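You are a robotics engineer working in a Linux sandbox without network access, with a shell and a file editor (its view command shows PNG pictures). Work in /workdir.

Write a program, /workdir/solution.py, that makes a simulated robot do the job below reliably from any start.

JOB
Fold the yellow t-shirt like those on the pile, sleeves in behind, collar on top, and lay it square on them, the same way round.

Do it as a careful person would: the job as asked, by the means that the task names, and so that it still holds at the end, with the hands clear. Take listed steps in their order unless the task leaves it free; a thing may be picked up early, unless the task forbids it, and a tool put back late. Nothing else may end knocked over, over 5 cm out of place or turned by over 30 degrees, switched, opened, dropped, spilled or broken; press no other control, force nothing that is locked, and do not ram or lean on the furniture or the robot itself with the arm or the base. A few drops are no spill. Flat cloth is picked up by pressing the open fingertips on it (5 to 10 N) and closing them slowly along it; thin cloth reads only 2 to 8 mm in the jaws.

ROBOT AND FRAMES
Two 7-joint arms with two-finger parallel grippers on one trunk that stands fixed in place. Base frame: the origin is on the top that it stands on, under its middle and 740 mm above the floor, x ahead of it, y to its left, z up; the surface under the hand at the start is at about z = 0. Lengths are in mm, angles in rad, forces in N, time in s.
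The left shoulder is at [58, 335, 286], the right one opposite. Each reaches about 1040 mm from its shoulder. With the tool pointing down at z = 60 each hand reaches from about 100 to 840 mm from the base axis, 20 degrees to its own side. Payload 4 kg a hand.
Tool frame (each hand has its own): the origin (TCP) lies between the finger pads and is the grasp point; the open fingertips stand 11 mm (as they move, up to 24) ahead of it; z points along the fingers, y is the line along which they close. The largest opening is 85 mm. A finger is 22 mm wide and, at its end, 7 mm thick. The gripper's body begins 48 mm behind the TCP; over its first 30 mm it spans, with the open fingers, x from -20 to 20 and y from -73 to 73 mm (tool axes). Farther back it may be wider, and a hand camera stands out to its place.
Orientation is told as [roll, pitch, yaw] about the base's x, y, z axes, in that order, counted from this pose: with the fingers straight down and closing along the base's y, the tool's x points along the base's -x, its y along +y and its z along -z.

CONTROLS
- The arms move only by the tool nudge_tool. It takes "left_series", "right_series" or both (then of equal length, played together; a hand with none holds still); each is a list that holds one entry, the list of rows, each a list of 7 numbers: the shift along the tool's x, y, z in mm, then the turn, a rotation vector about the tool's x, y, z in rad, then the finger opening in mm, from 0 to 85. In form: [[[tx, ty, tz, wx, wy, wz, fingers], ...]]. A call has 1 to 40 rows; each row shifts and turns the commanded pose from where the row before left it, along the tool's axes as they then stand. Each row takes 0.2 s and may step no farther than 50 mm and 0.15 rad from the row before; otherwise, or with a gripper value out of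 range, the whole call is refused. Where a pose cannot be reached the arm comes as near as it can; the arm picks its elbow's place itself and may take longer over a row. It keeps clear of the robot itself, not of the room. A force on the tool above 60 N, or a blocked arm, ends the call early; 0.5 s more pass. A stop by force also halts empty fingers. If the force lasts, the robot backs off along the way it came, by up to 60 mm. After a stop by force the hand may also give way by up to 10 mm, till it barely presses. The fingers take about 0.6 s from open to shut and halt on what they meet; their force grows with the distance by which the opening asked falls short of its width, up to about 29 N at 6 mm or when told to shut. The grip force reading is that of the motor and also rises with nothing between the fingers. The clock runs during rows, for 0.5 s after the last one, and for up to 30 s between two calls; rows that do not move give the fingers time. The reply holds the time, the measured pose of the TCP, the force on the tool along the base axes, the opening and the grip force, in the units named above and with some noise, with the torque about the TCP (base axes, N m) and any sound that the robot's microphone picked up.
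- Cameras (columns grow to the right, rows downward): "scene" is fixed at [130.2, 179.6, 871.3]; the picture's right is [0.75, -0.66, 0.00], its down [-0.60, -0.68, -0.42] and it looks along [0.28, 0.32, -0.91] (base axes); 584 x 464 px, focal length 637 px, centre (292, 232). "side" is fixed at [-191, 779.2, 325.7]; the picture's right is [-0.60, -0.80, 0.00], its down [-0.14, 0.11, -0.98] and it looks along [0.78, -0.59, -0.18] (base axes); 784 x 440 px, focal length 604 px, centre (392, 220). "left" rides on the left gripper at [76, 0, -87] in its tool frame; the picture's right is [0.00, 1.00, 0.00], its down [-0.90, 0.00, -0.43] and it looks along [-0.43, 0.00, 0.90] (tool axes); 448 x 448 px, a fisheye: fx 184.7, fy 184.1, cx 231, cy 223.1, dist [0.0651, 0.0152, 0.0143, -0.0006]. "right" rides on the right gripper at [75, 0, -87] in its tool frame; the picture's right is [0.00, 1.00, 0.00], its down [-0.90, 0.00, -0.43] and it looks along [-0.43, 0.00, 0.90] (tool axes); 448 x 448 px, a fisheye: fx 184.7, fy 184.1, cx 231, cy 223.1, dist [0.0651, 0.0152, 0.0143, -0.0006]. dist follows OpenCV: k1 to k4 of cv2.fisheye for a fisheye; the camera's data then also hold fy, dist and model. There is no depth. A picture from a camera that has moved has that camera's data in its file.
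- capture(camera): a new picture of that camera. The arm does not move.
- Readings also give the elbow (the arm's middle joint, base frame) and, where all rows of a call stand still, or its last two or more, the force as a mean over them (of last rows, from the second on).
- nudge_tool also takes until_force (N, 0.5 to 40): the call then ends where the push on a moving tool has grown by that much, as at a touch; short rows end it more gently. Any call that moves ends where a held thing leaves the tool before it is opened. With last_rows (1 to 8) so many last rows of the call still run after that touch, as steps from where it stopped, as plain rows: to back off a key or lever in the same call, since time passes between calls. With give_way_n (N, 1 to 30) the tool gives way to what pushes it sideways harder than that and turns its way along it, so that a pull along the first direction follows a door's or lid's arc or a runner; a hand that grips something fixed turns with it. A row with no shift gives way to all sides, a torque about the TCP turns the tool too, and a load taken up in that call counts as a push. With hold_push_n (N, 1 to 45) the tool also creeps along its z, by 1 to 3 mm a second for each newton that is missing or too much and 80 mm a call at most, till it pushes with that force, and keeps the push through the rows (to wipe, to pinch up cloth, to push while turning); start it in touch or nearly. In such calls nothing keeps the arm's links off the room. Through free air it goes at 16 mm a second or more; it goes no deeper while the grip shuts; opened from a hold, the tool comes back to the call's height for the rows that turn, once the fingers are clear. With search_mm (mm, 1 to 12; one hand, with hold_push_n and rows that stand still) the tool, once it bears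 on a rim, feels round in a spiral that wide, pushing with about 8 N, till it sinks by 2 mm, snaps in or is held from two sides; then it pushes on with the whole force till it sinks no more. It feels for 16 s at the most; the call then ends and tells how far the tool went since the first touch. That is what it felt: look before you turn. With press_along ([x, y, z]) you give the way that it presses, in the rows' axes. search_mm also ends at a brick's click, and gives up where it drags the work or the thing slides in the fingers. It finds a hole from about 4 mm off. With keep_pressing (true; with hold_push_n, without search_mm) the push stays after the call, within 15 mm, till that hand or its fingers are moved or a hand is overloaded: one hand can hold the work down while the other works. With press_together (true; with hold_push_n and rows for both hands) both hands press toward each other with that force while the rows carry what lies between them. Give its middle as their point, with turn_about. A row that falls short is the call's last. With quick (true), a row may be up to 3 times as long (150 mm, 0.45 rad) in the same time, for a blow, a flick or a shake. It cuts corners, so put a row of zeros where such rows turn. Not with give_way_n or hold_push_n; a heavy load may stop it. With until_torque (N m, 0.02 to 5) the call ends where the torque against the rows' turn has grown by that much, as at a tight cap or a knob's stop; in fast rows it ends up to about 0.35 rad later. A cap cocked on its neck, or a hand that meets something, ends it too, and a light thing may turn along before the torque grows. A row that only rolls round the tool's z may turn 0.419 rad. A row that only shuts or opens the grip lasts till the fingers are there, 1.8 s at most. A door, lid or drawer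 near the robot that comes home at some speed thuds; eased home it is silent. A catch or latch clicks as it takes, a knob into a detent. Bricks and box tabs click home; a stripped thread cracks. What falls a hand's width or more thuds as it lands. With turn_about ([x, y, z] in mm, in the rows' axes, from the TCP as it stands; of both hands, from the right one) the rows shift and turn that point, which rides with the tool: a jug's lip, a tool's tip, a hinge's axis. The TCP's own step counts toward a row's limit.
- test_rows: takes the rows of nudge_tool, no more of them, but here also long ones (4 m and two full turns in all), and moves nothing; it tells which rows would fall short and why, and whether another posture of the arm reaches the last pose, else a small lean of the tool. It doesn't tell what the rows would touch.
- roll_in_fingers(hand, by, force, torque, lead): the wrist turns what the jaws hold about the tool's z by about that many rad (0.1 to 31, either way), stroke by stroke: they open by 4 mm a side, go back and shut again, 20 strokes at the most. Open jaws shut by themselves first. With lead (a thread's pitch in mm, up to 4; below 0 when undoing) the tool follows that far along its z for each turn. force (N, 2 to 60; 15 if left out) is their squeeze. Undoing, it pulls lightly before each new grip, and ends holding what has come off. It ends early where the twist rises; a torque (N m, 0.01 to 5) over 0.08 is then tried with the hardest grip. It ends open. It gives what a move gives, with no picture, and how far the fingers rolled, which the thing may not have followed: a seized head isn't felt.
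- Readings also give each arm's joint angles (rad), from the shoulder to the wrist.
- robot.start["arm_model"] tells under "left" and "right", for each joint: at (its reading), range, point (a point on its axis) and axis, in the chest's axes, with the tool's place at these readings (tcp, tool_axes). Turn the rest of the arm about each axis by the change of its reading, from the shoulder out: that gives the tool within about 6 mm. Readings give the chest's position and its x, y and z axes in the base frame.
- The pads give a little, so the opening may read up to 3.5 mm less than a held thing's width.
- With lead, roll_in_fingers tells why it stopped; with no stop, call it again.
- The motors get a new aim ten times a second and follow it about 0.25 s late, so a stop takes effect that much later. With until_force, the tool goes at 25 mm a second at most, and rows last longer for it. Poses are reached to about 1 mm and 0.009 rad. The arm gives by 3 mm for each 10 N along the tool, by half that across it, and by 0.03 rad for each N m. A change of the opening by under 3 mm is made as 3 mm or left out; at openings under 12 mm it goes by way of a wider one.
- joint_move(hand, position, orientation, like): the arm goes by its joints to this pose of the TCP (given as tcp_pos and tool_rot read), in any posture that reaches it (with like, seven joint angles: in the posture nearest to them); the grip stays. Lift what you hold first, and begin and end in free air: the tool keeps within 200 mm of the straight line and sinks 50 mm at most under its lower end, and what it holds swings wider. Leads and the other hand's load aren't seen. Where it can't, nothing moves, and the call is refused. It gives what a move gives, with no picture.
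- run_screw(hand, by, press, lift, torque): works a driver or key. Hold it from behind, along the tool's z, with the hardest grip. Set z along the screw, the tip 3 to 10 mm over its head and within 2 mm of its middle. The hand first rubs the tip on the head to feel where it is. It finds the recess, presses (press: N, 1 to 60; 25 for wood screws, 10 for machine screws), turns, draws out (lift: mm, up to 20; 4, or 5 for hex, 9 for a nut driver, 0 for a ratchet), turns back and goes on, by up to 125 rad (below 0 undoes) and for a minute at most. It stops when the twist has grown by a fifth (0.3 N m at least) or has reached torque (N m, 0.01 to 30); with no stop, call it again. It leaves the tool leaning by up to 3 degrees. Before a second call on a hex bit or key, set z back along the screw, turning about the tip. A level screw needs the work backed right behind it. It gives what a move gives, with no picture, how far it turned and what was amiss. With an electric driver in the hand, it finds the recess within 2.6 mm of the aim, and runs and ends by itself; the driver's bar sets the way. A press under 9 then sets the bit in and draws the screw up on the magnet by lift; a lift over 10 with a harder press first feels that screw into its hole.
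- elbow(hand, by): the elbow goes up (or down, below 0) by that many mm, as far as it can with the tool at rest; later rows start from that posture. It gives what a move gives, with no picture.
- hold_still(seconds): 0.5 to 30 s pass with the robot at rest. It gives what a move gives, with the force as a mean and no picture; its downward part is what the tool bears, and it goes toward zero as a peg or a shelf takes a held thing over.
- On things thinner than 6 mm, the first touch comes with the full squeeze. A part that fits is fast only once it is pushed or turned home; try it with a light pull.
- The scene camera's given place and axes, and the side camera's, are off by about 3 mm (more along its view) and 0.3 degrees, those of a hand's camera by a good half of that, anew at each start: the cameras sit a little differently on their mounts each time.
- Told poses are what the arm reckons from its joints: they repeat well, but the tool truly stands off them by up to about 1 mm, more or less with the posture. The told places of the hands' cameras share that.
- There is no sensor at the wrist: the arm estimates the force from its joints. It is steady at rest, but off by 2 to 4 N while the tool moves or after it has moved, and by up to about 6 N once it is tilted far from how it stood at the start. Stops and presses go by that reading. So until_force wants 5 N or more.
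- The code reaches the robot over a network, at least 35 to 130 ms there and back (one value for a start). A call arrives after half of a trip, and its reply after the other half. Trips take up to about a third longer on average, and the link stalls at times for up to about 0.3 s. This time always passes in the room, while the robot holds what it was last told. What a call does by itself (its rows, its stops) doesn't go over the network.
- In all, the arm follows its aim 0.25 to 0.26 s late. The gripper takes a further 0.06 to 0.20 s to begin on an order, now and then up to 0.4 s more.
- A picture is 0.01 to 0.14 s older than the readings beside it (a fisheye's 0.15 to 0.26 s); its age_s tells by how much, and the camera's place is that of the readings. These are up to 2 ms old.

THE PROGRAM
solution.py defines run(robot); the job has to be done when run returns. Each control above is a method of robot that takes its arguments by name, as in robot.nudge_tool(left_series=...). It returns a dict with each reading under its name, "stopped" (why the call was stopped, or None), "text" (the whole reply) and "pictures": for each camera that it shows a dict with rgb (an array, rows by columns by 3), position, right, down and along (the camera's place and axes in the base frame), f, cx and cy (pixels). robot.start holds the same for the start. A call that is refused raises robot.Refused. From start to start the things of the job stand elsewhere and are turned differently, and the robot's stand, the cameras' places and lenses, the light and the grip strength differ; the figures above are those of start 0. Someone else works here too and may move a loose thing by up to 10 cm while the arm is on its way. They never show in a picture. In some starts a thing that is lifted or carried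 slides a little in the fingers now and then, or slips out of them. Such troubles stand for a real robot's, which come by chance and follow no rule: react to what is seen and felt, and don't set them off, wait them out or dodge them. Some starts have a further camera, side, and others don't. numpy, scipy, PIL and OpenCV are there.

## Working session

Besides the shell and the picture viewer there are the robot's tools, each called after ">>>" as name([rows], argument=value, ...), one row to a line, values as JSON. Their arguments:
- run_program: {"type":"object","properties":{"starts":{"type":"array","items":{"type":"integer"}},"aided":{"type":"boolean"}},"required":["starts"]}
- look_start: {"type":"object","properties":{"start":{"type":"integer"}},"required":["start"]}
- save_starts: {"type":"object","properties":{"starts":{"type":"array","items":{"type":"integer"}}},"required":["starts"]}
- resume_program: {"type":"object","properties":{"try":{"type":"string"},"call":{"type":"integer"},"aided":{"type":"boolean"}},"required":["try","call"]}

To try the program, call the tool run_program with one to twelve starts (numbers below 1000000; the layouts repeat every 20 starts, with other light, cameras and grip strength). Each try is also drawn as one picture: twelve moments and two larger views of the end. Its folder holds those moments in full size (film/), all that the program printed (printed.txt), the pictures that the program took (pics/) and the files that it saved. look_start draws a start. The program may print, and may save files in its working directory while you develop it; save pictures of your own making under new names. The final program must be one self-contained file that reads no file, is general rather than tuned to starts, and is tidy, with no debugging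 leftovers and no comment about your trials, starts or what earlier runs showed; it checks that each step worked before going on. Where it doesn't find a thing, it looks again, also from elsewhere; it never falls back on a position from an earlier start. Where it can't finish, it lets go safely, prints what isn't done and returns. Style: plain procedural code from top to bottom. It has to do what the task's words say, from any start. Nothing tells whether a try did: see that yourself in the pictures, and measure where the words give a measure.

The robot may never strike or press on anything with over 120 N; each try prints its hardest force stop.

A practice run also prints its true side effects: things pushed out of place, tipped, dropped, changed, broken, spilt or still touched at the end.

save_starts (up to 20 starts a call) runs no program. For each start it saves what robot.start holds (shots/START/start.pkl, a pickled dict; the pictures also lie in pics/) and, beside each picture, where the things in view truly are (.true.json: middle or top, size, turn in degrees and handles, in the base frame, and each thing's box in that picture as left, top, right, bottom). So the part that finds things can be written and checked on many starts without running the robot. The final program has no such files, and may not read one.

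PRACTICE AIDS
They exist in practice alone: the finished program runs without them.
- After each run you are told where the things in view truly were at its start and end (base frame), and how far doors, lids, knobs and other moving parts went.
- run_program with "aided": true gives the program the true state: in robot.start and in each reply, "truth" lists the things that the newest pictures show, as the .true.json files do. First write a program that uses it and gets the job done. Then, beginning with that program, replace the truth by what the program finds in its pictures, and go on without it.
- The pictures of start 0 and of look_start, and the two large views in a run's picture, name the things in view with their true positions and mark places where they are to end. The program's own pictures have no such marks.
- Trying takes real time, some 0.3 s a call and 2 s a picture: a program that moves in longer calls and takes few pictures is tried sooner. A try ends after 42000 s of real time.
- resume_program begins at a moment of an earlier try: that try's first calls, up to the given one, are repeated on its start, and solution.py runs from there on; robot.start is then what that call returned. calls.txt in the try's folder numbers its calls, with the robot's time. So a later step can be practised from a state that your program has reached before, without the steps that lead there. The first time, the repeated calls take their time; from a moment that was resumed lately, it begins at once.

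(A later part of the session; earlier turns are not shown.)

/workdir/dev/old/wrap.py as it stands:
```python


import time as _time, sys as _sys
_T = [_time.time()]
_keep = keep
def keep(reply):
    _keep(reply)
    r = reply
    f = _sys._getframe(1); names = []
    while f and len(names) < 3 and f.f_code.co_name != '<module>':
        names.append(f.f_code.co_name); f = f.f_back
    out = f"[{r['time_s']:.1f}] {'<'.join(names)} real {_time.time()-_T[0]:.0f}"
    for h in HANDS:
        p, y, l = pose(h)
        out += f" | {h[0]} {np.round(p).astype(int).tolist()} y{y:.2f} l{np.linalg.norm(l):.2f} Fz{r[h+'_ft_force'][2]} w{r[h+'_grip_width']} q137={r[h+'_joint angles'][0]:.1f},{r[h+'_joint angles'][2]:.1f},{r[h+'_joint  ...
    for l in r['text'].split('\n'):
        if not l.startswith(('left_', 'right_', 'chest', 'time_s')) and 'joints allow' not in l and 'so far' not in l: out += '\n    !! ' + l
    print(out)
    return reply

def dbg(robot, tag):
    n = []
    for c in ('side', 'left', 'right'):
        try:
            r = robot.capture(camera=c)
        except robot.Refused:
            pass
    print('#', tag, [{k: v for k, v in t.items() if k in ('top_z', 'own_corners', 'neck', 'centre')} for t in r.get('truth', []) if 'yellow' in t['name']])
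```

```bash
cd /workdir; sed -n 1,420p dev/main.py
```

```text
"""Folds the spread yellow t-shirt with both hands and lays it on the pile.

Each side is pinched along its fold line, lifted and drawn outward, so that the sleeve goes under.
The strip is then pinched across its middle, hung from both hands and draped onto the pile.
A hand's pose is the place of its shut fingertips, the yaw of its camera and the lean of its wrist.
"""
import itertools

import cv2
import numpy as np
from scipy import ndimage
from scipy.optimize import least_squares
from scipy.spatial import ConvexHull, cKDTree
from scipy.spatial.transform import Rotation

HANDS = ("left", "right")
UP = np.array([0.0, 0.0, 1.0])
UPRIGHT = np.zeros(3)
TOOL_DOWN = np.diag([-1.0, 1.0, -1.0])
TIP = 24.0                               # the shut fingertips stand this far ahead of the TCP
CAMERA = np.array([76.0, 0.0, -111.0])   # the hand camera, from the fingertips in tool axes

# Balls (x, y, z, radius) that fill a hand, from its fingertips in tool axes, and the trunk's post.
HAND_BALLS = np.array([(0, 0, -20, 14), (0, 35, -70, 24), (0, -35, -70, 24), (0, 0, -115, 38), (0, 0, -170, 40),
                       (0, 0, -230, 40), (0, 0, -285, 42), (0, 0, -333, 48), (82, 0, -122, 18),
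                       (55, 25, -172, 20), (55, -25, -172, 20), (-42, 0, -127, 17)], float)
POST_BALLS = np.array([(0, 0, 15, 55), (0, 0, 75, 42), *((-50, 0, z, 30) for z in range(90, 700, 30))], float)
LINK_RADIUS = 47.0
ELBOW_ROOM = 345.0  # both hands fit side by side no nearer than this to an arm's foot

CLOTH_TOP = 6.0     # height of the cloth on the table
FLARE = 20.0        # the strip widens by this much while it hangs
UNROLL = 9.0        # a side fold rolls outward by this much while the other side is laid down
INSET = 32.0        # the strip is pinched this far from its edges, over the middles of the tucked sides
GATHER = 64.0       # so much of the strip's length is drawn up between the fingers
PRESS = 9.0         # the fingertips press on the cloth with this force
HELD = 1.2          # the jaws read more than this with cloth between them

state = {}          # the newest reading, the arms' measures and the lie of the work


class Unfinished(Exception):
    """The job cannot be carried on."""


# ---------------------------------------------------------------- geometry

def wrap(angle):
    return (angle + np.pi) % (2 * np.pi) - np.pi


def unit(v):
    return np.asarray(v, float) / np.linalg.norm(v)


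def flat(v):
    return np.array([v[0], v[1], 0.0])


def heading(v):
    return np.arctan2(v[1], v[0])


def toward(angle):
    return np.array([np.cos(angle), np.sin(angle), 0.0])


def turned(v, angle):
    return Rotation.from_rotvec(np.multiply.outer(angle, UP)).apply(v)


def tool_axes(yaw, lean=UPRIGHT):
    """Tool pointing down, its camera toward yaw, its wrist leant over by the level vector lean (rad)."""
    turn = Rotation.from_rotvec(np.multiply.outer(yaw + np.pi, UP))
    return (Rotation.from_rotvec(np.cross(UP, lean)) * turn).as_matrix() @ TOOL_DOWN


def yaw_and_lean(axes):
    back = -axes[:, 2]
    side = np.hypot(back[0], back[1])
    lean = flat(back) / max(side, 1e-9) * np.arctan2(side, back[2])
    upright = tool_axes(0.0, lean).T @ axes
    return -np.arctan2(upright[1, 0], upright[0, 0]), lean


# ---------------------------------------------------------------- the arms

def read_arms(start):
    for hand in HANDS:
        model = start["arm_model"][hand]
        points = np.array(model["point"]) + start["chest position"]
        tcp = np.array(model["tcp"]) + start["chest position"]
        upper = np.linalg.norm(points[3] - points[1])
        fore = np.linalg.norm(points[5] - points[3])
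        bend = model["range"][3][1]
        state[hand] = dict(shoulder=np.array([*points[0][:2], points[1][2]]), upper=upper, fore=fore,
                           wrist=np.linalg.norm(tcp - points[5]) + TIP, bow=model["range"][5][1],
                           shortest=np.sqrt(upper ** 2 + fore ** 2 + 2 * upper * fore * np.cos(bend)),
                           sense=model["axis"][6][2] / -model["tool_axes"][2][2])


def wrist_and_elbow(hand, tip, lean):
    """Where these joints stand with the elbow up; takes arrays of poses too."""
    arm = state[hand]
    angle = np.linalg.norm(lean, axis=-1, keepdims=True)
    wrist = tip + arm["wrist"] * (lean * np.sinc(angle / np.pi) + UP * np.cos(angle))
    length = np.linalg.norm(wrist - arm["shoulder"], axis=-1, keepdims=True)
    along = (wrist - arm["shoulder"]) / length
    rise = UP - along * along[..., 2:]
    rise = rise / np.linalg.norm(rise, axis=-1, keepdims=True)
    cos = np.clip((arm["upper"] ** 2 + length ** 2 - arm["fore"] ** 2) / (2 * arm["upper"] * length), -1, 1)
    return wrist, arm["shoulder"] + arm["upper"] * (cos * along + np.sqrt(1 - cos ** 2) * rise)


def reach_margin(hand, tip, lean=UPRIGHT):
    """By how many mm the arm is inside its reach there."""
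    arm = state[hand]
    wrist, elbow = wrist_and_elbow(hand, tip, lean)
    length = np.linalg.norm(wrist - arm["shoulder"], axis=-1)
    bow = np.arccos(np.clip(np.sum((wrist - elbow) * (tip - wrist), -1) / arm["fore"] / arm["wrist"], -1, 1))
    return np.minimum.reduce([length - arm["shortest"], arm["upper"] + arm["fore"] - length,
                              200 * (arm["bow"] - bow)])


def twist_of(hand, tip, yaw, lean):
    """The last joint's turn from the middle of its range, where the camera points away from the arm's foot."""
    return wrap(yaw - heading((wrist_and_elbow(hand, tip, lean)[0] - state[hand]["shoulder"]).T))


def arm_balls(hand, tips, yaws, leans):
    """For a row of poses, the balls that fill the hand, the arm's links and its column."""
    shoulder = state[hand]["shoulder"]
    wrists, elbows = wrist_and_elbow(hand, tips, leans)
    shares = np.linspace(0, 1, 8)[:, None, None]
    parts = [(tips + np.einsum("kij,bj->bki", tool_axes(yaws, leans), HAND_BALLS[:, :3]), HAND_BALLS[:, 3]),
             (np.vstack([shoulder + shares * (elbows - shoulder), elbows + shares * (wrists - elbows)]), LINK_RADIUS),
             (flat(shoulder) + shares * shoulder[2] * UP + 0 * tips, LINK_RADIUS)]
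    return [np.dstack([places, np.ones(places.shape[:2]) * np.reshape(radii, (-1, 1))]) for places, radii in parts]


def crowding(balls, others, gap):
    """For each pose, by how much the two sets of balls come nearer than that gap."""
    apart = np.linalg.norm(balls[:, None, :, :3] - others[None, :, :, :3], axis=-1)
    lack = np.maximum(gap + balls[:, None, :, 3] + others[None, :, :, 3] - apart, 0)
    return np.sqrt(np.sum(lack ** 2, axis=(0, 1)))


# ---------------------------------------------------------------- moving

def keep(reply):
    state["reading"] = reply
    return reply


def pose(hand):
    reading = state["reading"]
    axes = Rotation.from_euler("xyz", reading[hand + "_tool_rot"]).as_matrix() @ TOOL_DOWN
    return (np.array(reading[hand + "_tcp_pos"]) + TIP * axes[:, 2], *yaw_and_lean(axes))


def raised(goal, height):
    return (goal[0] + height * UP, *goal[1:])


def rows_for(hand, steps):
    tip, yaw, lean = pose(hand)
    axes = tool_axes(yaw, lean)
    tcp = tip - TIP * axes[:, 2]
    rows = []
    for tip, yaw, lean, opening in steps:
        next_axes = tool_axes(yaw, lean)
        next_tcp = tip - TIP * next_axes[:, 2]
        turn = Rotation.from_matrix(axes.T @ next_axes).as_rotvec()
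        rows.append([float(n) for n in (*axes.T @ (next_tcp - tcp), *turn, opening)])
        tcp, axes = next_tcp, next_axes
    return rows


def move(robot, paths, opening, step=40.0):
    """Takes the hands together through their lists of poses and tells whether they arrived."""
    steps = {hand: [] for hand in paths}
    last = {hand: pose(hand) for hand in paths}
    twist = {hand: state["reading"][hand + "_joint angles"][6] * state[hand]["sense"] for hand in paths}
    for goals in zip(*paths.values()):
        legs, count = {}, 1
        for hand, (tip, yaw, lean) in zip(paths, goals):
            tip0, yaw0, lean0 = last[hand]
            turn = wrap(yaw - yaw0)
            swing = wrap(twist_of(hand, tip, yaw, lean) - twist_of(hand, *last[hand]) - turn)
            if opening > 0 and abs(twist[hand] + turn + swing) > np.pi:
                turn -= 2 * np.pi * np.sign(twist[hand] + turn + swing)
            twist[hand] += turn + swing
            legs[hand] = (tip - tip0, turn, lean - lean0)
            count = max(count, int(np.ceil(max(np.linalg.norm(tip - tip0) / step,
                                               (abs(turn) + np.linalg.norm(lean - lean0)) / 0.135))))
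        for hand, (shift, turn, tilt) in legs.items():
            tip0, yaw0, lean0 = last[hand]
            steps[hand] += [(tip0 + shift * f, yaw0 + turn * f, lean0 + tilt * f, opening)
                            for f in np.arange(1, count + 1) / count]
            last[hand] = steps[hand][-1][:3]
    for first in range(0, len(steps[hand]), 36):
        batch = {hand: steps[hand][first:first + 36] for hand in paths}
        reply = keep(robot.nudge_tool(**{hand + "_series": [rows_for(hand, batch[hand])] for hand in paths}))
        if reply["stopped"] or any(np.linalg.norm(pose(hand)[0] - batch[hand][-1][0]) > 7 for hand in paths):
            return False
    return True


def settle(robot, hand):
    """Brings a strayed elbow back over the line from the shoulder to the wrist."""
    reading = state["reading"]
    joints = reading[hand + "_joint angles"]
    if abs(joints[2]) < 0.6:
        return
    tip, yaw, lean = pose(hand)
    sense = state[hand]["sense"]
    bearing = heading(wrist_and_elbow(hand, tip, lean)[0] - state[hand]["shoulder"])
    like = [sense * bearing, 0.3, 0.0, joints[3], 0.0, joints[5], sense * twist_of(hand, tip, yaw, lean)]
    try:
        keep(robot.joint_move(hand=hand, position=list(reading[hand + "_tcp_pos"]),
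                              orientation=list(reading[hand + "_tool_rot"]), like=[float(q) for q in like]))
    except robot.Refused:
        pass


def park(robot, hand):
    """Takes the hand up and out of the other hand's way."""
    place = flat(state[hand]["shoulder"]) + 400 * state["along"] + 200 * UP
    if np.linalg.norm(pose(hand)[0] - place) > 10:
        move(robot, {hand: [(place, heading(state["along"]), UPRIGHT)]}, 85)
        settle(robot, hand)


# ---------------------------------------------------------------- seeing

def picture_from(robot, camera):
    return robot.capture(camera=camera)["pictures"][camera]


def pixel_of(picture, points):
    offset = points - np.asarray(picture["position"])
    x, y, z = (offset @ np.asarray(picture[axis]) for axis in ("right", "down", "along"))
    if picture.get("model") == "fisheye":
        radius = np.maximum(np.hypot(x, y), 1e-6)
        angle = np.arctan2(radius, z)
        scale = angle * (1 + sum(k * angle ** (2 * i + 2) for i, k in enumerate(picture["dist"]))) / radius
        seen = angle < 1.1
    else:
        scale, seen = 1 / np.maximum(z, 1), z > 1
    column = picture["cx"] + picture["f"] * x * scale
    row = picture["cy"] + picture.get("fy", picture["f"]) * y * scale
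    return np.where(seen, column, -9).astype(np.float32), np.where(seen, row, -9).astype(np.float32)


def top_view(picture, centre, height, half, mm):
    """The picture laid onto a level square at that height: its colours and the place under each cell."""
    ticks = np.arange(-half, half + mm / 2, mm)
    xs, ys = np.meshgrid(centre[0] + ticks, centre[1] + ticks)
    places = np.dstack([xs, ys, np.full_like(xs, height)])
    rgb = cv2.remap(np.ascontiguousarray(picture["rgb"]), *pixel_of(picture, places), cv2.INTER_LINEAR)
    return cv2.GaussianBlur(rgb.astype(np.float32), (0, 0), 0.8), places * (1, 1, 0)


def warmth(rgb):
    return (rgb[..., 0] - rgb[..., 2]) / (np.maximum(rgb[..., 0], rgb[..., 2]) + 5)


def yellow_cells(rgb):
    tint = warmth(rgb)
    lit = (rgb[..., 0] > 30) & (rgb[..., 1] > 0.5 * rgb[..., 0])
    cloth, table = tint[lit & (tint > 0.55)], tint[lit & (tint > 0.05) & (tint < 0.48)]
    if cloth.size < 50 or table.size < 50:
        return lit & (tint > 0.55)
    return lit & (tint > max(0.5, (np.median(cloth) + np.median(table)) / 2))


def blue_cells(rgb):
    tint = warmth(rgb)
    bare = (rgb[..., 0] > 70) & (tint > 0.05) & (tint < 0.48)
    table = np.median(rgb[bare], axis=0) if bare.any() else np.array([160.0, 140.0, 120.0])
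    return (rgb[..., 2] > 28) & (tint < warmth(table) - 0.24) & (rgb[..., 1] / table[1] > 1.16 * rgb[..., 0] / table[0])


def largest_patch(cells):
    labels, count = ndimage.label(ndimage.binary_opening(cells, iterations=2))
    if count == 0:
        return np.zeros_like(cells)
    return ndimage.binary_fill_holes(labels == 1 + np.argmax(np.bincount(labels.ravel())[1:]))


def patch_in(picture, colour, centre, height, half, mm, least=4000):
    """The places covered by the biggest patch of that colour round this centre, or None."""
    rgb, places = top_view(picture, centre, height, half, mm)
    patch = largest_patch(colour(rgb))
    return places[patch] if patch.sum() * mm ** 2 > least else None


def locate(pictures, colour, height):
    """Rough place of the biggest patch of that colour ahead of the robot, or None."""
    cells = False
    for picture in pictures:
        rgb, places = top_view(picture, (400, 0), height, 900, 5.0)
        cells = cells | colour(rgb) & (np.abs(places[..., 0] - 400) < 450)
    patch = largest_patch(cells)
    return places[patch].mean(0) if patch.sum() * 25 > 4000 else None


def table_direction(pictures, place):
    """Of the directions square to the table's grain and edges, the one that leads toward this place."""
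    total = 0
    for picture in pictures:
        rgb, _ = top_view(picture, place, 0.0, 450, 2.0)
        bare = ndimage.binary_erosion((rgb[..., 0] > 50) & (warmth(rgb) > 0.05) & ~yellow_cells(rgb), iterations=6)
        grey = np.log(rgb.sum(-1) + 10)
        slope = ndimage.gaussian_filter(grey, 1.5, order=(0, 1)) + 1j * ndimage.gaussian_filter(grey, 1.5, order=(1, 0))
        grain = ndimage.gaussian_filter(np.minimum(np.abs(slope), 0.01) * np.exp(2j * np.angle(slope)), 5)
        total += np.sum((np.abs(grain) * np.exp(2j * np.angle(grain)))[bare])
    return toward(heading(place) + wrap(np.angle(total) - 4 * heading(place)) / 4)


def mirror_axis(points, angles):
    """Of these directions through the points' middle, the one that mirrors them best."""
    offsets = points - points.mean(0)
    cells = np.round(offsets[:, :2] / 2).astype(int)
    size = np.abs(cells).max() * 2
    grid = np.zeros((2 * size + 1, 2 * size + 1), np.float32)
    grid[cells[:, 0] + size, cells[:, 1] + size] = 1
    scores = []
    for axis in map(toward, angles):
        image = (2 * np.outer(offsets[::7] @ axis, axis) - offsets[::7])[:, :2] / 2 + size
        scores.append(ndimage.map_coordinates(grid, image.T, order=1).mean())
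    return angles[int(np.argmax(scores))]


def rim(along, out, marks):
    """How far a patch reaches outward at each of these marks along it."""
    return np.array([out[np.abs(along - mark) < 3].max(initial=out.min()) for mark in marks])


def collar_direction(points):
    """Of the spread shirt: along its axis, toward the end with the sleeves."""
    up = toward(mirror_axis(points, np.radians(np.arange(0, 180, 2.0))))
    offsets = points - points.mean(0)
    x, y = np.abs(offsets @ np.cross(up, UP)), offsets @ up
    return up * np.sign(y[x > 0.85 * x.max()].mean())


def measure_shirt(points, up):
    """Axes and outline of the shirt, sides folded or not; its origin is on the hem, below the collar's middle."""
    for _ in range(2):
        x, y = points @ np.cross(up, UP), points @ up
        marks = np.linspace(y.min() + 25, y.min() + 0.48 * np.ptp(y), 24)
        middles = (rim(y, x, marks) - rim(y, -x, marks)) / 2
        up = turned(up, -np.median((middles[12:] - middles[:12]) / (marks[12] - marks[0])))
    right = np.cross(up, UP)
    x, y = points @ right, points @ up
    marks = np.arange(-120, 121, 2.0) + (x[y > y.max() - 10].min() + x[y > y.max() - 10].max()) / 2
    tops = np.maximum(rim(x, y, marks), y.max() - 40)
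    windows = np.lib.stride_tricks.sliding_window_view(tops, 57)
    notch = np.minimum(windows[:, 5], windows[:, -6]) - windows[:, 28]
    centre = marks[28 + np.argmax(notch - 2 * np.abs(windows - windows[:, ::-1]).mean(1))]
    off = np.abs(x - centre)
    hem = np.percentile(y[off < off.min() + 40], 0.2)
    return dict(points=points, origin=centre * right + hem * up, up=up, right=right, x=x - centre, y=y - hem,
                length=y.max() - hem, colour=yellow_cells, height=CLOTH_TOP)


def measure_pile(points, height):
    """Middle, collar direction and size of the folded shirt that covers these places; None if it is none."""
    angle = np.radians(cv2.minAreaRect(points[:, :2].astype(np.float32))[2])
    offsets = points - points.mean(0)
    dents = []
    for up in map(toward, angle + np.arange(4) * np.pi / 2):
        dents.append(rim(offsets @ np.cross(up, UP), offsets @ up, (-42, 0, 42)) @ (0.5, -1, 0.5))
    up = toward(mirror_axis(points, angle + np.argmax(dents) * np.pi / 2 + np.radians(np.arange(-10, 10.1, 0.5))))
    right = np.cross(up, UP)
    (x0, x1), (y0, y1) = (np.percentile(points @ axis, (0.1, 99.9)) for axis in (right, up))
    if np.diff(np.sort(dents))[-1] < 2.5 or len(points) < 0.8 * (x1 - x0) * (y1 - y0):
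        return None
    return dict(points=points, middle=right * (x0 + x1) / 2 + up * (y0 + y1) / 2, up=up, right=right,
                width=x1 - x0 + 12, length=y1 - y0 + 12, colour=blue_cells, height=height, top=height + 8)


# ---------------------------------------------------------------- looking

def look_over(robot, hand, place, height):
    """A picture from the hand's camera, held that high over this place."""
    out = unit(flat(place - state[hand]["shoulder"]))
    choices = []
    for swing, back in itertools.product((0.0, 0.8, -0.8, 1.6, -1.6), (0.0, 0.15, 0.3, -0.15)):
        yaw, lean = heading(out) + swing, -back * out
        tip = flat(place) + height * UP - 0.5 * height * back * out - tool_axes(yaw, lean) @ CAMERA
        choices.append((min(reach_margin(hand, tip, lean), 25) - 10 * abs(back) - 2 * abs(swing), (tip, yaw, lean)))
    move(robot, {hand: [max(choices, key=lambda choice: choice[0])[1]]}, 85)
    keep(robot.hold_still(seconds=0.5))
    return picture_from(robot, hand)


def search(robot, colour, height, name):
    """Rough place of a thing; the hands turn their cameras round till it shows."""
    for _ in range(4):
        place = locate([picture_from(robot, camera) for camera in ("scene", *HANDS)], colour, height)
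        if place is not None:
            return place
        for hand in HANDS:
            tip, yaw, _ = pose(hand)
            move(robot, {hand: [(flat(tip) + max(tip[2], 260) * UP, yaw + np.pi / 2, UPRIGHT)]}, 85)
    raise Unfinished(name + " is not to be seen")


def look_at_shirt(robot, place, up=None):
    park(robot, state["far"])
    for _ in range(4):
        points = patch_in(look_over(robot, state["near"], place, 400), yellow_cells, place, CLOTH_TOP, 360, 1.5)
        if points is None:
            place = search(robot, yellow_cells, CLOTH_TOP, "the yellow t-shirt")
        elif np.linalg.norm(points.mean(0) - place) > 50:
            place = points.mean(0)
        else:
            return measure_shirt(points, collar_direction(points) if up is None else up)
```

```bash
cd /workdir; sed -n 420,790p dev/main.py
```

```text
            return measure_shirt(points, collar_direction(points) if up is None else up)
    raise Unfinished("the yellow t-shirt cannot be made out")


def pile_height(robot, place):
    """Height of the pile's outline, where the sight lines from two views of it cross."""
    cameras, slopes = [], []
    for offset in (150 * state["along"], UPRIGHT):
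        picture = look_over(robot, state["far"], place + offset, 330)
        points = patch_in(picture, blue_cells, place, 0.0, 260, 1.5)
        if points is None:
            return None
        cameras.append(points.mean(0))
        slopes.append((flat(picture["position"]) - points.mean(0)) / picture["position"][2])
    spread = slopes[1] - slopes[0]
    return (cameras[0] - cameras[1]) @ spread / (spread @ spread)


def look_at_pile(robot, place, height=None):
    for attempt in range(4):
        height = height or pile_height(robot, place)
        if height:
            picture = look_over(robot, state["far"], place + 25 * attempt * state["along"], height + 300)
            points = patch_in(picture, blue_cells, place, height, 220, 1.0)
            if points is not None:
                pile = measure_pile(points, height)
                if pile and np.linalg.norm(pile["middle"] - place) < 40:
                    return pile
                place = points.mean(0)
                continue
        place = search(robot, blue_cells, height or 30.0, "the pile")
    raise Unfinished("the pile cannot be made out")


def has_moved(robot, thing):
    """Whether the thing now shows just outside the outline that it had when it was measured."""
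    outline = cKDTree(thing["points"][::3])
    for camera in ("scene", *HANDS):
        picture = picture_from(robot, camera)
        points = patch_in(picture, thing["colour"], thing["points"].mean(0), thing["height"], 300, 3.0, 700)
        if points is not None:
            slant = np.linalg.norm(points - flat(picture["position"]), axis=1) / picture["position"][2]
            outside = outline.query(points)[0]
            if np.sum((outside > 12 + 14 * slant) & (outside < 110)) > 50:
                return True
    return False


# ---------------------------------------------------------------- planning

def room_margin(places, pile):
    """How far cloth at these places stays from the pile, the robot's feet and the table's known limits."""
    offset = places - pile["middle"]
    gap = np.hypot(np.maximum(np.abs(offset @ pile["right"]) - pile["width"] / 2, 0),
                   np.maximum(np.abs(offset @ pile["up"]) - pile["length"] / 2, 0)) - 20
    feet = [np.linalg.norm(places - foot, axis=-1) - 60 for foot in state["feet"]]
    across = places @ np.cross(UP, state["along"])
    return np.minimum.reduce([gap, *feet, across - state["table"][0], state["table"][1] - across])


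def by_hand(places):
    """The two places, the left hand's first."""
    return np.array(sorted(places, key=lambda place: -place[1]))


def crease_ends(shirt, x):
    """The pinch points, at shoulder and hem, of the fold line that runs up the shirt at x."""
    return by_hand([shirt["origin"] + x * shirt["right"] + y * shirt["up"]
                    for y in (rim(shirt["x"], shirt["y"], [x])[0] - 18, 13)])


def shifts_around():
    ticks = np.arange(-320, 321, 8.0)
    return np.array([(x, y, 0) for x in ticks for y in ticks])


def choose_spot(ends, out, width, body, pile):
    """Where the first fold is to lie and which way it is to face, so that both hands also reach the second one."""
    shifts = shifts_around()
    spots, near_foot, choices = ends.mean(0) + shifts, flat(state[state["near"]]["shoulder"]), []
    for turn in np.radians(np.arange(-25, 26, 5.0)):
        way, bar = turned(out, turn), turned(ends[0] - ends[1], turn) / 2
        margins = [room_margin(spots + share * bar + depth * way, pile)
                   for share in np.linspace(-1, 1, 7) for depth in (12, 12 - body)]
        margins.append(np.linalg.norm(spots - width / 2 * way - near_foot, axis=1) - ELBOW_ROOM)
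        for hand, places in zip(HANDS, (spots + bar, spots - bar)):
            margins += [reach_margin(hand, places + 10 * UP) + 30, reach_margin(hand, places - width * way + 20 * UP)]
        merit = np.minimum(np.minimum.reduce(margins), 25) - 25 * abs(turn) - 0.01 * np.linalg.norm(shifts, axis=1)
        choices.append((merit.max(), spots[np.argmax(merit)], heading(way)))
    return max(choices, key=lambda choice: choice[0])[1:]


def choose_shift(shirt, ends, out, spot, turn, pile):
    """The slide after which both hands reach the first fold line and can draw it to its spot; None if needless."""
    shifts = shifts_around()
    way, rest = turned(out, turn / 2), spot - ends.mean(0) - shifts
    corners = shirt["points"][ConvexHull(shirt["points"][:, :2]).vertices]
    fit = np.minimum.reduce([*(reach_margin(hand, end + shifts + 20 * UP) for hand, end in zip(HANDS, ends)),
                             *(room_margin(corner + shifts, pile) + 25 for corner in corners),
                             rest @ way - abs(turn) * np.linalg.norm(ends[0] - ends[1]) / 2 + 20,
                             55 - np.abs(rest @ np.cross(way, UP))])
    shift = shifts[np.argmax(np.minimum(fit, 18) - 0.02 * np.linalg.norm(shifts, axis=1))]
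    return shift if fit[len(shifts) // 2] < 5 and np.linalg.norm(shift) > 15 else None


def plan_stroke(ends, yaws, way, keys):
    """Both hands' poses as they carry the line between ends through keys of (middle, turn, wished lean).

    The first key hovers and the second one pinches. The wrists lean as wished along way, as far as
    reach and room allow, and keep their lean along the line so as not to twist the cloth.
    """
    middles, turns, wishes = (np.array(column) for column in zip(*keys))
    tips = [middles + turned(end - ends.mean(0), turns) for end in ends]
    ways, bars = turned(way, turns), turned(unit(ends[0] - ends[1]), turns)
    firmness = np.where(np.arange(len(keys)) == 1, 200, 12)

    def leans_of(x):
        return [forward[:, None] * ways + side[:, None] * bars for forward, side in x.reshape(2, 2, -1)]

    def faults(x):
        leans = leans_of(x)
        balls = [arm_balls(hand, tips[i], yaws[i] + turns, leans[i]) for i, hand in enumerate(HANDS)]
        found = [2 * crowding(balls[0][0], balls[1][0], 8), crowding(balls[0][1], balls[1][1], 45)]
        for i, (forward, side) in enumerate(x.reshape(2, 2, -1)):
            found += [np.maximum(15 - reach_margin(HANDS[i], tips[i], leans[i]), 0),
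                      crowding(balls[i][0], balls[1 - i][1], 45),
                      crowding(balls[i][0], np.vstack([balls[0][2], balls[1][2]]), 20),
                      crowding(np.vstack(balls[i][:2]), POST_BALLS[:, None], 20),
                      60 * np.maximum(np.abs(twist_of(HANDS[i], tips[i], yaws[i] + turns, leans[i])) - 2.4, 0),
                      firmness * (forward - wishes), 10 * np.diff(forward),
                      8 * side, 20 * (side - side[1]), 15 * np.diff(side)]
        return np.concatenate(found)

    guesses = [np.array([[sense * wishes, 0 * wishes + side] for side in (0.2, -0.2)]).ravel() for sense in (1, -1)]
    fits = [least_squares(faults, guess, bounds=(-0.9, 0.9), max_nfev=30, ftol=1e-3) for guess in guesses]
    leans = leans_of(min(fits, key=lambda fit: fit.cost).x)
    return {hand: list(zip(tips[i], yaws[i] + turns, leans[i])) for i, hand in enumerate(HANDS)}


def plan_tuck(ends, out, flap, spot, turn):
    """Lifts the fold line inward till the flap hangs free, then lays it outward at its spot."""
    line = np.cross(out, UP)
    yaws = [min((heading(line), heading(-line)), key=lambda yaw: abs(twist_of(hand, end, yaw, UPRIGHT)))
            for hand, end in zip(HANDS, ends)]
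    middle = ends.mean(0)
    back = max(50, flap - 10 - (spot - middle) @ out + 200 * abs(turn))
    top = middle - back * out
    keys = [(middle + 100 * UP, 0, 0), (middle, 0, 0), (middle - 0.12 * back * out + 45 * UP, 0, 0),
            (middle - 0.5 * back * out + 0.8 * flap * UP, 0, 0), *[(top + (flap - 5) * UP, 0, 0)] * 2]
    run = np.linalg.norm(spot - top)
    for way, height in ((10, flap - 22), (40, flap - 34), (run / 2, flap / 2 + 10),
                        (run - 35, 42), (run - 10, 20), (run, 10)):
        keys.append((top + (spot - top) * way / run + height * UP, turn * way / run, 0.35 * (way / run) ** 2))
    keys.append((spot + 15 * turned(out, turn) + 95 * UP, turn, 0.2))
    return plan_stroke(ends, yaws, out, keys)


def plan_drape(strip, pile):
    """Hangs the strip by its middle, brushes its ends over the pile's collar edge and lays it down."""
    shoulders = rim(strip["x"], strip["y"], 0.85 * np.percentile(strip["x"], (1, 99))).mean()
    cross = shoulders / 2 - 5
    xs = [side * (rim(strip["y"], side * strip["x"], [cross])[0] - INSET) for side in (-1, 1)]
    ends = by_hand([strip["origin"] + cross * strip["up"] + x * strip["right"] for x in xs])
    yaw = heading((ends[0] - ends[1]) * (1 if state["near"] == "left" else -1))
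    middle, turn = ends.mean(0), wrap(heading(pile["up"]) - heading(strip["up"]))
    hang, top, edge = strip["length"] - cross - GATHER / 2 + 7, pile["top"], pile["length"] / 2
    end = edge - GATHER / 2

    def over_pile(way, height, lean=0.0):
        return pile["middle"] - way * pile["up"] + height * UP, turn, lean

    high = hang + top + 15
    above = over_pile(40 - edge, high)[0]
    keys = [(middle + height * UP, 0, 0) for height in (100, 0, 40, 110, high)]
    keys += [((middle + high * UP) * (1 - f) + above * f, turn * f, 0) for f in np.linspace(0.2, 1, 5)]
    keys += [over_pile(-edge - 32, high), over_pile(-edge - 32, hang + top - 37),
             over_pile(20 - edge, hang + top - 37), over_pile(70 - edge, hang + top - 50),
             over_pile(end - 46, top + 85, 0.1), over_pile(end - 21, top + 48, 0.2),
             over_pile(end - 5, top + 27, 0.3), over_pile(end + 1, top + 17, 0.35), over_pile(end + 12, top + 100, 0.2)]
    return plan_stroke(ends, (yaw, yaw), -strip["up"], keys)


# ---------------------------------------------------------------- handling cloth

def holding(hands=all):
    return hands(HELD < state["reading"][hand + "_grip_width"] < 15 for hand in HANDS)


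def follow(robot, stroke, keys, step=22.0, hands=all):
    """Carries the cloth through these keys of the stroke, and tells whether all (or any) hands still have it."""
    if not move(robot, {hand: [stroke[hand][key] for key in keys] for hand in HANDS}, 0, step):
        gaps = [sum(np.linalg.norm(stroke[hand][key][0] - pose(hand)[0]) for hand in HANDS) for key in keys]
        for key in keys[np.argmin(gaps) + 1:] or keys[-1:]:
            if holding(hands):
                move(robot, {hand: [stroke[hand][key]] for hand in HANDS}, 0, step)
    return holding(hands)


def let_go(robot, goals):
    """Opens the fingers, draws them off the cloth along themselves and goes on to these poses."""
    paths = {}
    for hand in HANDS:
        tip, yaw, lean = pose(hand)
        back = -tool_axes(yaw, lean)[:, 2]
        shift = flat(goals[hand][0] - tip)
        paths[hand] = [(tip + way * back + share * shift, yaw, lean)
                       for way, share in ((0.7, 0), (1.4, 0), (2.1, 0), (12, 0.3), (25, 0.7))] + [goals[hand]]
    if not move(robot, paths, 28, 30):
        move(robot, {hand: [goals[hand]] for hand in HANDS}, 28, 30)


def take_hold(robot, stroke, shirt, opening, watch):
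    """Pinches the cloth and lifts it a little; tells whether both hands have it. With watch, not if it has moved."""
    above = {hand: stroke[hand][0] for hand in HANDS}
    park(robot, state["far"])
    move(robot, {state["near"]: [above[state["near"]]]}, opening)
    settle(robot, state["near"])
    move(robot, {state["far"]: [above[state["far"]]]}, opening)
    arrived = True
    for height in (50, 8):
        arrived = move(robot, {hand: [raised(stroke[hand][1], height)] for hand in HANDS}, opening)
        if height == 50 and watch and has_moved(robot, shirt):
            arrived = False
            break
    if arrived:
        rows = [[0, 0, 0, 0, 0, 0, opening]] * 4
        rows += [[0.7 * (-1) ** k, 0, 0, 0, 0, 0, opening * (1 - k / 8)] for k in range(1, 9)] + [[0] * 7] * 2
        keep(robot.nudge_tool(left_series=[rows], right_series=[rows], hold_push_n=PRESS))
        if holding():
            if follow(robot, stroke, [2]):
                return True
            move(robot, {hand: [raised(stroke[hand][1], 12)] for hand in HANDS}, 0, 22)
    let_go(robot, above)
    return False


def slide(robot, shirt, shift):
    """Draws the spread shirt over the table under the open fingertips."""
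    hand, way = state["near"], unit(shift)
    place = shirt["points"].mean(0) + 85 * way
    yaw = min((heading(way), heading(-way)), key=lambda yaw: abs(twist_of(hand, place + shift / 2, yaw, UPRIGHT)))
    if move(robot, {hand: [(place + 80 * UP, yaw, UPRIGHT), (place - 6 * UP, yaw, UPRIGHT)]}, 85):
        count = int(np.ceil(np.linalg.norm(shift) / 12))
        rows = [[0, 0, 0, 0, 0, 0, 85]] * 5 + [[*map(float, tool_axes(yaw).T @ shift / count), 0, 0, 0, 85]] * count
        keep(robot.nudge_tool(**{hand + "_series": [rows]}, hold_push_n=8))
    move(robot, {hand: [raised(pose(hand), 80)]}, 85)


# ---------------------------------------------------------------- the job

def lies_as_before(shirt, before):
    return before is not None and np.linalg.norm(shirt["origin"] - before["origin"]) < 6


def fold_sides(robot, shirt, pile):
    """Tucks the sides under till the shirt is a strip that fits the pile, and returns that strip."""
    half, span, length = (pile["width"] - FLARE) / 2, np.ptp(shirt["x"]) / 2, shirt["length"]
    before = goal = None
    for _ in range(10):
        if abs(shirt["length"] - length) > 40:
            raise Unfinished("the t-shirt lies crumpled")
        sides = [side for side in (-1, 1) if np.percentile(side * shirt["x"], 99.9) > half + 20]
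        if not sides:
            return shirt
        side = min(sides, key=lambda side: side * shirt["right"] @ state["along"])
        out, up = side * shirt["right"], shirt["up"]
        crease = half - UNROLL if len(sides) == 2 else half
        ends = crease_ends(shirt, side * crease)
        spot, turn, shift = ends.mean(0) + 8 * out, 0.0, None
        if len(sides) == 2:
            body = crease + rim(shirt["y"], -side * shirt["x"], [length / 4])[0]
            goal = goal or choose_spot(ends, out, 2 * half - UNROLL, body, pile)
            spot, turn = goal[0], wrap(goal[1] - heading(out))
            shift = choose_shift(shirt, ends, out, spot, turn, pile)
        place = shirt["points"].mean(0)
        if shift is not None:
            slide(robot, shirt, shift)
            place = place + shift
        else:
            stroke = plan_tuck(ends, out, span - crease, spot, turn)
            if take_hold(robot, stroke, shirt, 36, not lies_as_before(shirt, before)):
                if follow(robot, stroke, range(3, 6), 25, any):
                    follow(robot, stroke, range(6, 12), 22, any)
                    place, up = spot - (35 * len(sides) + 45) * turned(out, turn), turned(up, turn)
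                    let_go(robot, {hand: stroke[hand][-1] for hand in HANDS})
                else:
                    let_go(robot, {hand: raised(pose(hand), 40) for hand in HANDS})
        before, shirt = shirt, look_at_shirt(robot, place, up)
    raise Unfinished("the sides are not folded in")


def glimpse_pile(robot, pile):
    """The pile as it lies now, seen from where the hands are."""
    for camera in (*HANDS, "scene"):
        points = patch_in(picture_from(robot, camera), blue_cells, pile["middle"], pile["height"], 260, 1.0)
        seen = None if points is None else measure_pile(points, pile["height"])
        if seen and abs(seen["width"] - pile["width"]) + abs(seen["length"] - pile["length"]) < 25:
            return seen
    return pile


def lay_on_pile(robot, strip, pile):
    """Folds the strip in half onto the pile and returns the pile as last seen."""
    before = None
    for _ in range(4):
        stroke = plan_drape(strip, pile)
        if take_hold(robot, stroke, strip, GATHER, not lies_as_before(strip, before)):
            break
        before, strip = strip, look_at_shirt(robot, strip["points"].mean(0), strip["up"])
    else:
        raise Unfinished("the strip cannot be taken up; the t-shirt is not on the pile")
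    for tries_left in (2, 1, 0):
        if not (follow(robot, stroke, range(3, 11), 28, any) and follow(robot, stroke, range(11, 18), 20, any)):
            raise Unfinished("the t-shirt slipped from both hands")
        if not (tries_left and holding() and has_moved(robot, pile)):
            break
        follow(robot, stroke, [*range(16, 12, -1), *range(9, 3, -1)], 28)
        pile = glimpse_pile(robot, pile)
        stroke = plan_drape(strip, pile)
    let_go(robot, {hand: stroke[hand][-1] for hand in HANDS})
    return pile


def misfit(robot, pile):
    """By how many mm each edge of the laid shirt stands out over the pile's."""
    near = state["near"]
    tip, yaw, lean = pose(near)
    move(robot, {near: [(tip + 100 * state["along"] + 60 * UP, yaw, lean)]}, 28)
    for hand in (near, state["far"], near):
        park(robot, hand)
    picture = look_over(robot, state["far"], pile["middle"], pile["top"] + 300)
    points = patch_in(picture, yellow_cells, pile["middle"], pile["top"] + 10, 260, 1.5)
    if points is None:
        raise Unfinished("the t-shirt is not on the pile")
    return np.array([np.percentile((points - pile["middle"]) @ (side * pile[axis]), 99.9) - pile[size] / 2
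                     for axis, size in (("right", "width"), ("up", "length")) for side in (-1, 1)])


def do_job(robot):
    place = search(robot, yellow_cells, CLOTH_TOP, "the yellow t-shirt")
    state["near"], state["far"] = HANDS if place[1] > 0 else HANDS[::-1]
    state["along"] = table_direction([robot.start["pictures"][camera] for camera in ("scene", *HANDS)], place)
    pile = look_at_pile(robot, search(robot, blue_cells, 30.0, "the pile"))
    shirt = look_at_shirt(robot, place)
    state["feet"] = [np.zeros(3), *(flat(state[hand]["shoulder"]) for hand in HANDS)]
    across = np.vstack([*state["feet"], shirt["points"], pile["points"]]) @ np.cross(UP, state["along"])
    state["table"] = (min(across.min(), across[:3].min() - LINK_RADIUS),
                      max(across.max(), across[:3].max() + LINK_RADIUS))
    strip = fold_sides(robot, shirt, pile)
    park(robot, state["near"])
    pile = lay_on_pile(robot, strip, look_at_pile(robot, pile["middle"], pile["height"]))
    edges = misfit(robot, pile)
    if has_moved(robot, pile):
        raise Unfinished("the pile has moved, and the t-shirt does not cover it")
    if np.abs([*edges, edges[:2].sum(), edges[2:].sum()]).max() > 25:
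        raise Unfinished("the t-shirt lies on the pile, but its edges are off by %s mm" % np.round(edges))
    print("The t-shirt lies folded on the pile; its edges are within %.0f mm of the pile's." % np.abs(edges).max())


def run(robot):
    keep(robot.start)
    read_arms(robot.start)
    try:
        do_job(robot)
    except (Unfinished, robot.Refused) as reason:
        print("Not done:", reason)
        if any(state["reading"][hand + "_grip_width"] < 15 for hand in HANDS):
            let_go(robot, {hand: raised(pose(hand), 80) for hand in HANDS})
```

```bash
cd /workdir; cat dev/wrap.py; cat dev/t_plan5.py; cat dev/t_replay.py; cat dev/t_gaps.py
```

```text
import time as _time, sys as _sys, os as _os, json as _json
_T = [_time.time()]
def _out(*a):
    with open('log.txt', 'a') as f:
        print(*a, file=f)
_keep = keep
def _names(n=3, d=2):
    f = _sys._getframe(d); names = []
    while f and len(names) < n and f.f_code.co_name != '<module>':
        if not f.f_code.co_name.startswith('_'): names.append(f.f_code.co_name)
        f = f.f_back
    return '<'.join(names)
def keep(reply):
    _keep(reply)
    r = reply
    out = f"[{r['time_s']:.1f}] {_names()} real {_time.time()-_T[0]:.0f}"
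    for h in HANDS:
        p, y, l = pose(h)
        out += f" | {h[0]} {np.round(p).astype(int).tolist()} y{y:.2f} l{np.linalg.norm(l):.2f} Fz{r[h+'_ft_force'][2]} w{r[h+'_grip_width']} q137={r[h+'_joint angles'][0]:.1f},{r[h+'_joint angles'][2]:.1f},{r[h+'_joint angles'][6]:.1f}"
    for l in r['text'].split('\n'):
        if l.strip() and not l.startswith(('left_', 'right_', 'chest', 'time_s')) and 'joints allow' not in l and 'so far' not in l: out += f"\n    !! [{r['time_s']:.0f}] " + l
    _out(out)
    return reply

def _side(robot):
    for cam in ('side', 'scene'):
        try:
            r = robot.capture(camera=cam)
            if 'truth' in r: _out('T', _json.dumps(r['truth'], default=str))
            return
        except robot.Refused:
            pass

def _log(name, show, after=None):
    inner = globals()[name]
    def _w(*a, **k):
        r = inner(*a, **k)
        _out('#', name, show(r, *a))
        if after: after(a[0])
        return r
    globals()[name] = _w

def _shirt(s, *a):
    L = s['length']; m = [20, L / 2 - 10, L - 50]
    return 'origin %s up %.1f len %.0f L %s R %s' % (s['origin'][:2].round(), np.degrees(heading(s['up'])), L, rim(s['y'], -s['x'], m).round(), rim(s['y'], s['x'], m).round()) + ' max %.0f %.0f' % (-s['x'].min(), s['x'].max())
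def _pile(p, *a):
    if p: state['_pile'] = p
    return p and 'middle %s dir %.1f size %.0f %.0f top %.0f' % (p['middle'][:2].round(), np.degrees(heading(p['up'])) - 90, p['width'], p['length'], p['top'])
def _corners(robot):
    _side(robot)
    p = state['_pile']
    for sx, sy in ((-1, 1), (1, -1), (1, 1)):
        look_over(robot, state['far'], p['middle'] + 82 * sx * p['right'] + 88 * sy * p['up'], 330)
    r = robot.capture(camera='scene')
    if 'truth' in r: _out('T', _json.dumps(r['truth'], default=str))
_log('look_at_shirt', _shirt)
_log('look_at_pile', _pile)
_log('glimpse_pile', _pile)
_log('has_moved', lambda r, *a: r)
_log('choose_shift', lambda r, *a: r)
_log('take_hold', lambda r, *a: (r, [state['reading'][h + '_grip_width'] for h in HANDS]))
_log('follow', lambda r, *a: (r, list(a[2])[-1], [state['reading'][h + '_grip_width'] for h in HANDS]), _side)
_log('misfit', lambda r, *a: r.round(), _corners)
_run = run
def run(robot):
    _out('# cwd', _os.getcwd(), list(robot.start['pictures']))
    _pick(robot)
    _run(robot)

def _shifted(t, d):
    t = dict(t)
    for k in ('points', 'origin', 'middle'):
        if k in t: t[k] = t[k] + d
    return t

def _patch(name, make):
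    globals()[name] = make(globals()[name])

def _pick(robot):
    global INSET
    n = int(_os.getcwd().split('start')[-1])
    test = _TESTS.get(n, '')
    _out('# PAR', test)
    count = {}
    def nth(k):
        count[k] = count.get(k, 0) + 1
        return count[k]
    for kv in test.split():
        if '=' in kv: globals()[kv.split('=')[0]] = float(kv.split('=')[1])
    if test == 'shirt':
        def make(f):
            def _w(robot, stroke, shirt, opening, watch):
                k = nth('h')
                return f(robot, stroke, _shifted(shirt, np.array([25., 20, 0]) * (-1) ** (k // 2)) if k in (1, 3, 5) else shirt, opening, watch)
            return _w
        _patch('take_hold', make)
    if test.startswith('pile'):
        def make(f):
            def _w(*a):
                p = f(*a)
                return _shifted(p, 60 * (state['along'] if test == 'pile1' else -p['up'])) if nth('p') == 2 else p
            return _w
        _patch('look_at_pile', make)
    if test.startswith('slip'):
        stage = test[4]
        def make(f):
            def _w(robot, stroke, keys, *a, **k):
                keys = list(keys); tuck = len(stroke['left']) == 13
                hit = {'1': lambda: tuck and keys[0] == 3 and nth('a') == 1, '2': lambda: tuck and keys[0] == 3 and nth('b') == 2,
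                       '5': lambda: tuck and keys[0] == 2 and nth('e') == 1,
                       '3': lambda: not tuck and keys[0] == 3, '4': lambda: not tuck and keys[0] == 2 and nth('d') == 1}[stage]()
                if not hit: return f(robot, stroke, keys, *a, **k)
                cut = 3 if stage == '3' else 1
                f(robot, stroke, keys[:cut], *a, **k)
                keep(robot.nudge_tool(**{state['near' if n % 2 else 'far'] + '_series': [[[0] * 6 + [25]] * 4 + [[0] * 7] * 4]}))
                _out('# slip made')
                return f(robot, stroke, keys[cut:], *a, **k) if stage in '123' else holding()
            return _w
        _patch('follow', make)

_TESTS = {**{n: 'GATHER=78' for n in (170, 177, 179, 166)}, **{n: 'GATHER=64 INSET=27' for n in (180, 185, 173)}}
import sys; sys.path.insert(0,'/workdir/dev')
src=open('/workdir/dev/t_plan4.py').read()
exec(src[:src.index('for i in map')])
def gaps(st):
    T={h:[np.array(c) for c in zip(*st[h])] for h in HANDS}; B=[arm_balls(h,*T[h]) for h in HANDS]
    g=lambda a,b:(np.linalg.norm(a[:,None,:,:3]-b[None,:,:,:3],axis=-1)-a[:,None,:,3]-b[None,:,:,3]).min((0,1))
    return np.minimum(np.minimum(g(B[0][1],B[1][1]),g(B[0][0],B[1][1])),g(B[1][0],B[0][1]))
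def rch(st): return '/'.join('%.0f'%min(reach_margin(h,p[0],p[2]) for p in st[h][1:-1]) for h in (state['near'],state['far']))
def ml(st): return '/'.join('%.2f'%max(np.linalg.norm(p[2]) for p in st[h]) for h in (state['near'],state['far']))
def one(i):
    s=load(i); read_arms(s); T=truth(i)
    sh=T['yellow t-shirt']; c=flat(sh['centre']); sign=np.sign(c[1])
    state["near"], state["far"] = HANDS if sign > 0 else HANDS[::-1]
    A,Bp=unit((1, sign, 0)), unit((1, -sign, 0)); state['along']=table_direction([s['pictures'][n] for n in ('scene',*HANDS)],c)
    up=unit(flat(sh['neck'])-c)
    p=T.get('folded blue t-shirt') or dict(centre=[111,145,30],yaw=143)
    pu=toward(np.radians(p['yaw']+90)); pile=dict(middle=flat(p['centre']),up=pu,right=np.cross(pu,UP),width=166,length=178,top=38)
    P=pts(outline(300,300),c,up); shirt=measure_shirt(P,collar_direction(P))
    state["feet"] = [np.zeros(3), *(flat(state[hand]["shoulder"]) for hand in HANDS)]
    across = np.vstack([*state["feet"], shirt["points"]]) @ np.cross(UP, state["along"])
    state["table"] = (min(across.min(), across[:3].min() - LINK_RADIUS), max(across.max(), across[:3].max() + LINK_RADIUS))
    half=73; cr=half-UNROLL; log=''; goal=None
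    for _ in range(3):
        side=min((-1,1), key=lambda side: side * shirt["right"] @ state["along"]); out=side*shirt['right']; ends=crease_ends(shirt,side*cr)
        goal=goal or choose_spot(ends,out,2*half-UNROLL,cr+133,pile); spot,turn=goal[0],wrap(goal[1]-heading(out)); shift=choose_shift(shirt,ends,out,spot,turn,pile)
        if shift is None: break
        log+=f' shift {shift@A:.0f},{shift@Bp:.0f}'; c=c+shift; shirt=measure_shirt(pts(outline(300,300),c,up),up)
    o=f"{i:2d} {'A' if sign>0 else 'B'} spot {spot@A:.0f},{spot@Bp:.0f} turn {np.degrees(turn):3.0f}"
    way,bar=turned(out,turn),turned(ends[0]-ends[1],turn)/2
    pl=np.array([spot+sh_*bar+12*way for sh_ in np.linspace(-1,1,15)]); off=pl-pile['middle']
    o+=' pilegap %.0f room %.0f'%(np.hypot(np.maximum(np.abs(off @ pile["right"]) - pile["width"] / 2, 0),np.maximum(np.abs(off @ pile["up"]) - pile["length"] / 2, 0)).min(), room_margin(np.vstack([pl,pl-(cr+133)*way]),pile).min())
    st=plan_tuck(ends,out,213-cr,spot,turn); o+=f' | t1 gap {gaps(st).min():.0f} reach {rch(st)}'
    up=turned(up,turn); c=spot+6*turned(out,turn)+turned(c-ends.mean(0),turn)
    shirt=measure_shirt(pts(outline(*((cr,300) if side<0 else (300,cr))),c,up),up); out=-side*shirt['right']; ends=crease_ends(shirt,-side*half)
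    st=plan_tuck(ends,out,213-half,ends.mean(0)+8*out,0.0); o+=f' | t2 gap {gaps(st).min():.0f} reach {rch(st)}'
    strip=measure_shirt(pts(outline(half,half),c+20*out,up),up)
    st=plan_drape(strip,pile); G=gaps(st); near=state['near']
    d=np.linalg.norm(flat(st['left'][1][0]+st['right'][1][0])/2-flat(state[near]['shoulder']))
    o+=f' | dist {d:.0f} gaps {G[:5].min():.0f} {G[5:11].min():.0f} {G[11:].min():.0f} reach {rch(st)} lean {ml(st)}'+log
    return o
if __name__=='__main__':
    from multiprocessing import Pool
    with Pool(4) as P:
        for o in P.map(one,list(map(int,sys.argv[1:] or range(20)))): print(o)
import sys, re; sys.path.insert(0,'/workdir/dev')
src=open('/workdir/dev/t_plan4.py').read()
exec(src[:src.index('for i in map')])
def replay(run):
    n=int(run.split('start')[1]); s=load(n%20); read_arms(s)
    import os
    f=f'/workdir/runs/{run}/log.txt'; log=open(f if os.path.exists(f) else f'/workdir/runs/{run}/printed.txt').read()
    m=re.findall(r'# look_at_shirt origin \[(.*?)\] up (\S+)',log)[-1]; o=flat(np.array(m[0].split(),float)); up=toward(np.radians(float(m[1])))
    m=re.findall(r'# look_at_pile middle \[(.*?)\] dir (\S+)',log)[-1]; pu=toward(np.radians(float(m[1])+90))
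    pile=dict(middle=flat(np.array(m[0].split(),float)),up=pu,right=np.cross(pu,UP),width=166,length=178,top=39)
    state["near"], state["far"] = HANDS if o[1] > 0 else HANDS[::-1]
    return measure_shirt(pts(outline(73,73),o+178*up,up),up),pile
def gaps(st):
    T={h:[np.array(c) for c in zip(*st[h])] for h in HANDS}; B=[arm_balls(h,*T[h]) for h in HANDS]
    g=lambda a,b:(np.linalg.norm(a[:,None,:,:3]-b[None,:,:,:3],axis=-1)-a[:,None,:,3]-b[None,:,:,3]).min((0,1))
    return np.minimum(np.minimum(g(B[0][1],B[1][1]),g(B[0][0],B[1][1])),g(B[1][0],B[0][1]))
if __name__=='__main__':
  for run in sys.argv[1:]:
    strip,pile=replay(run); st=plan_drape(strip,pile); G=gaps(st)
    for k in range(1,8): print(k,*[f'{h[0]} {st[h][k][0].round()} lean {st[h][k][2][:2].round(2)} reach {reach_margin(h,st[h][k][0],st[h][k][2]):.0f} wrist {wrist_and_elbow(h,st[h][k][0],st[h][k][2])[0].round()}' for h in HANDS],'gap',G[k].round())
import sys; sys.path.insert(0,'/workdir/dev')
__name__='x'
exec(open('/workdir/dev/t_replay.py').read())
for run in sys.argv[1:]:
    strip,pile=replay(run); st=plan_drape(strip,pile); G=gaps(st); far=state['far']; near=state['near']
    d=np.linalg.norm(flat(st[far][1][0]+st[near][1][0])/2-flat(state[near]['shoulder']))
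    print(int(run.split('start')[1])%20,'pinch dist %.0f'%d,'gap start %.0f carry %.0f pile %.0f'%(G[:5].min(),G[5:11].min(),G[11:].min()),'max lean',*['%.2f'%max(np.linalg.norm(p[2]) for p in st[h]) for h in (near,far)],'reach',*['%.0f'%min(reach_margin(h,p[0],p[2]) for p in st[h]) for h in (near,far)])
```

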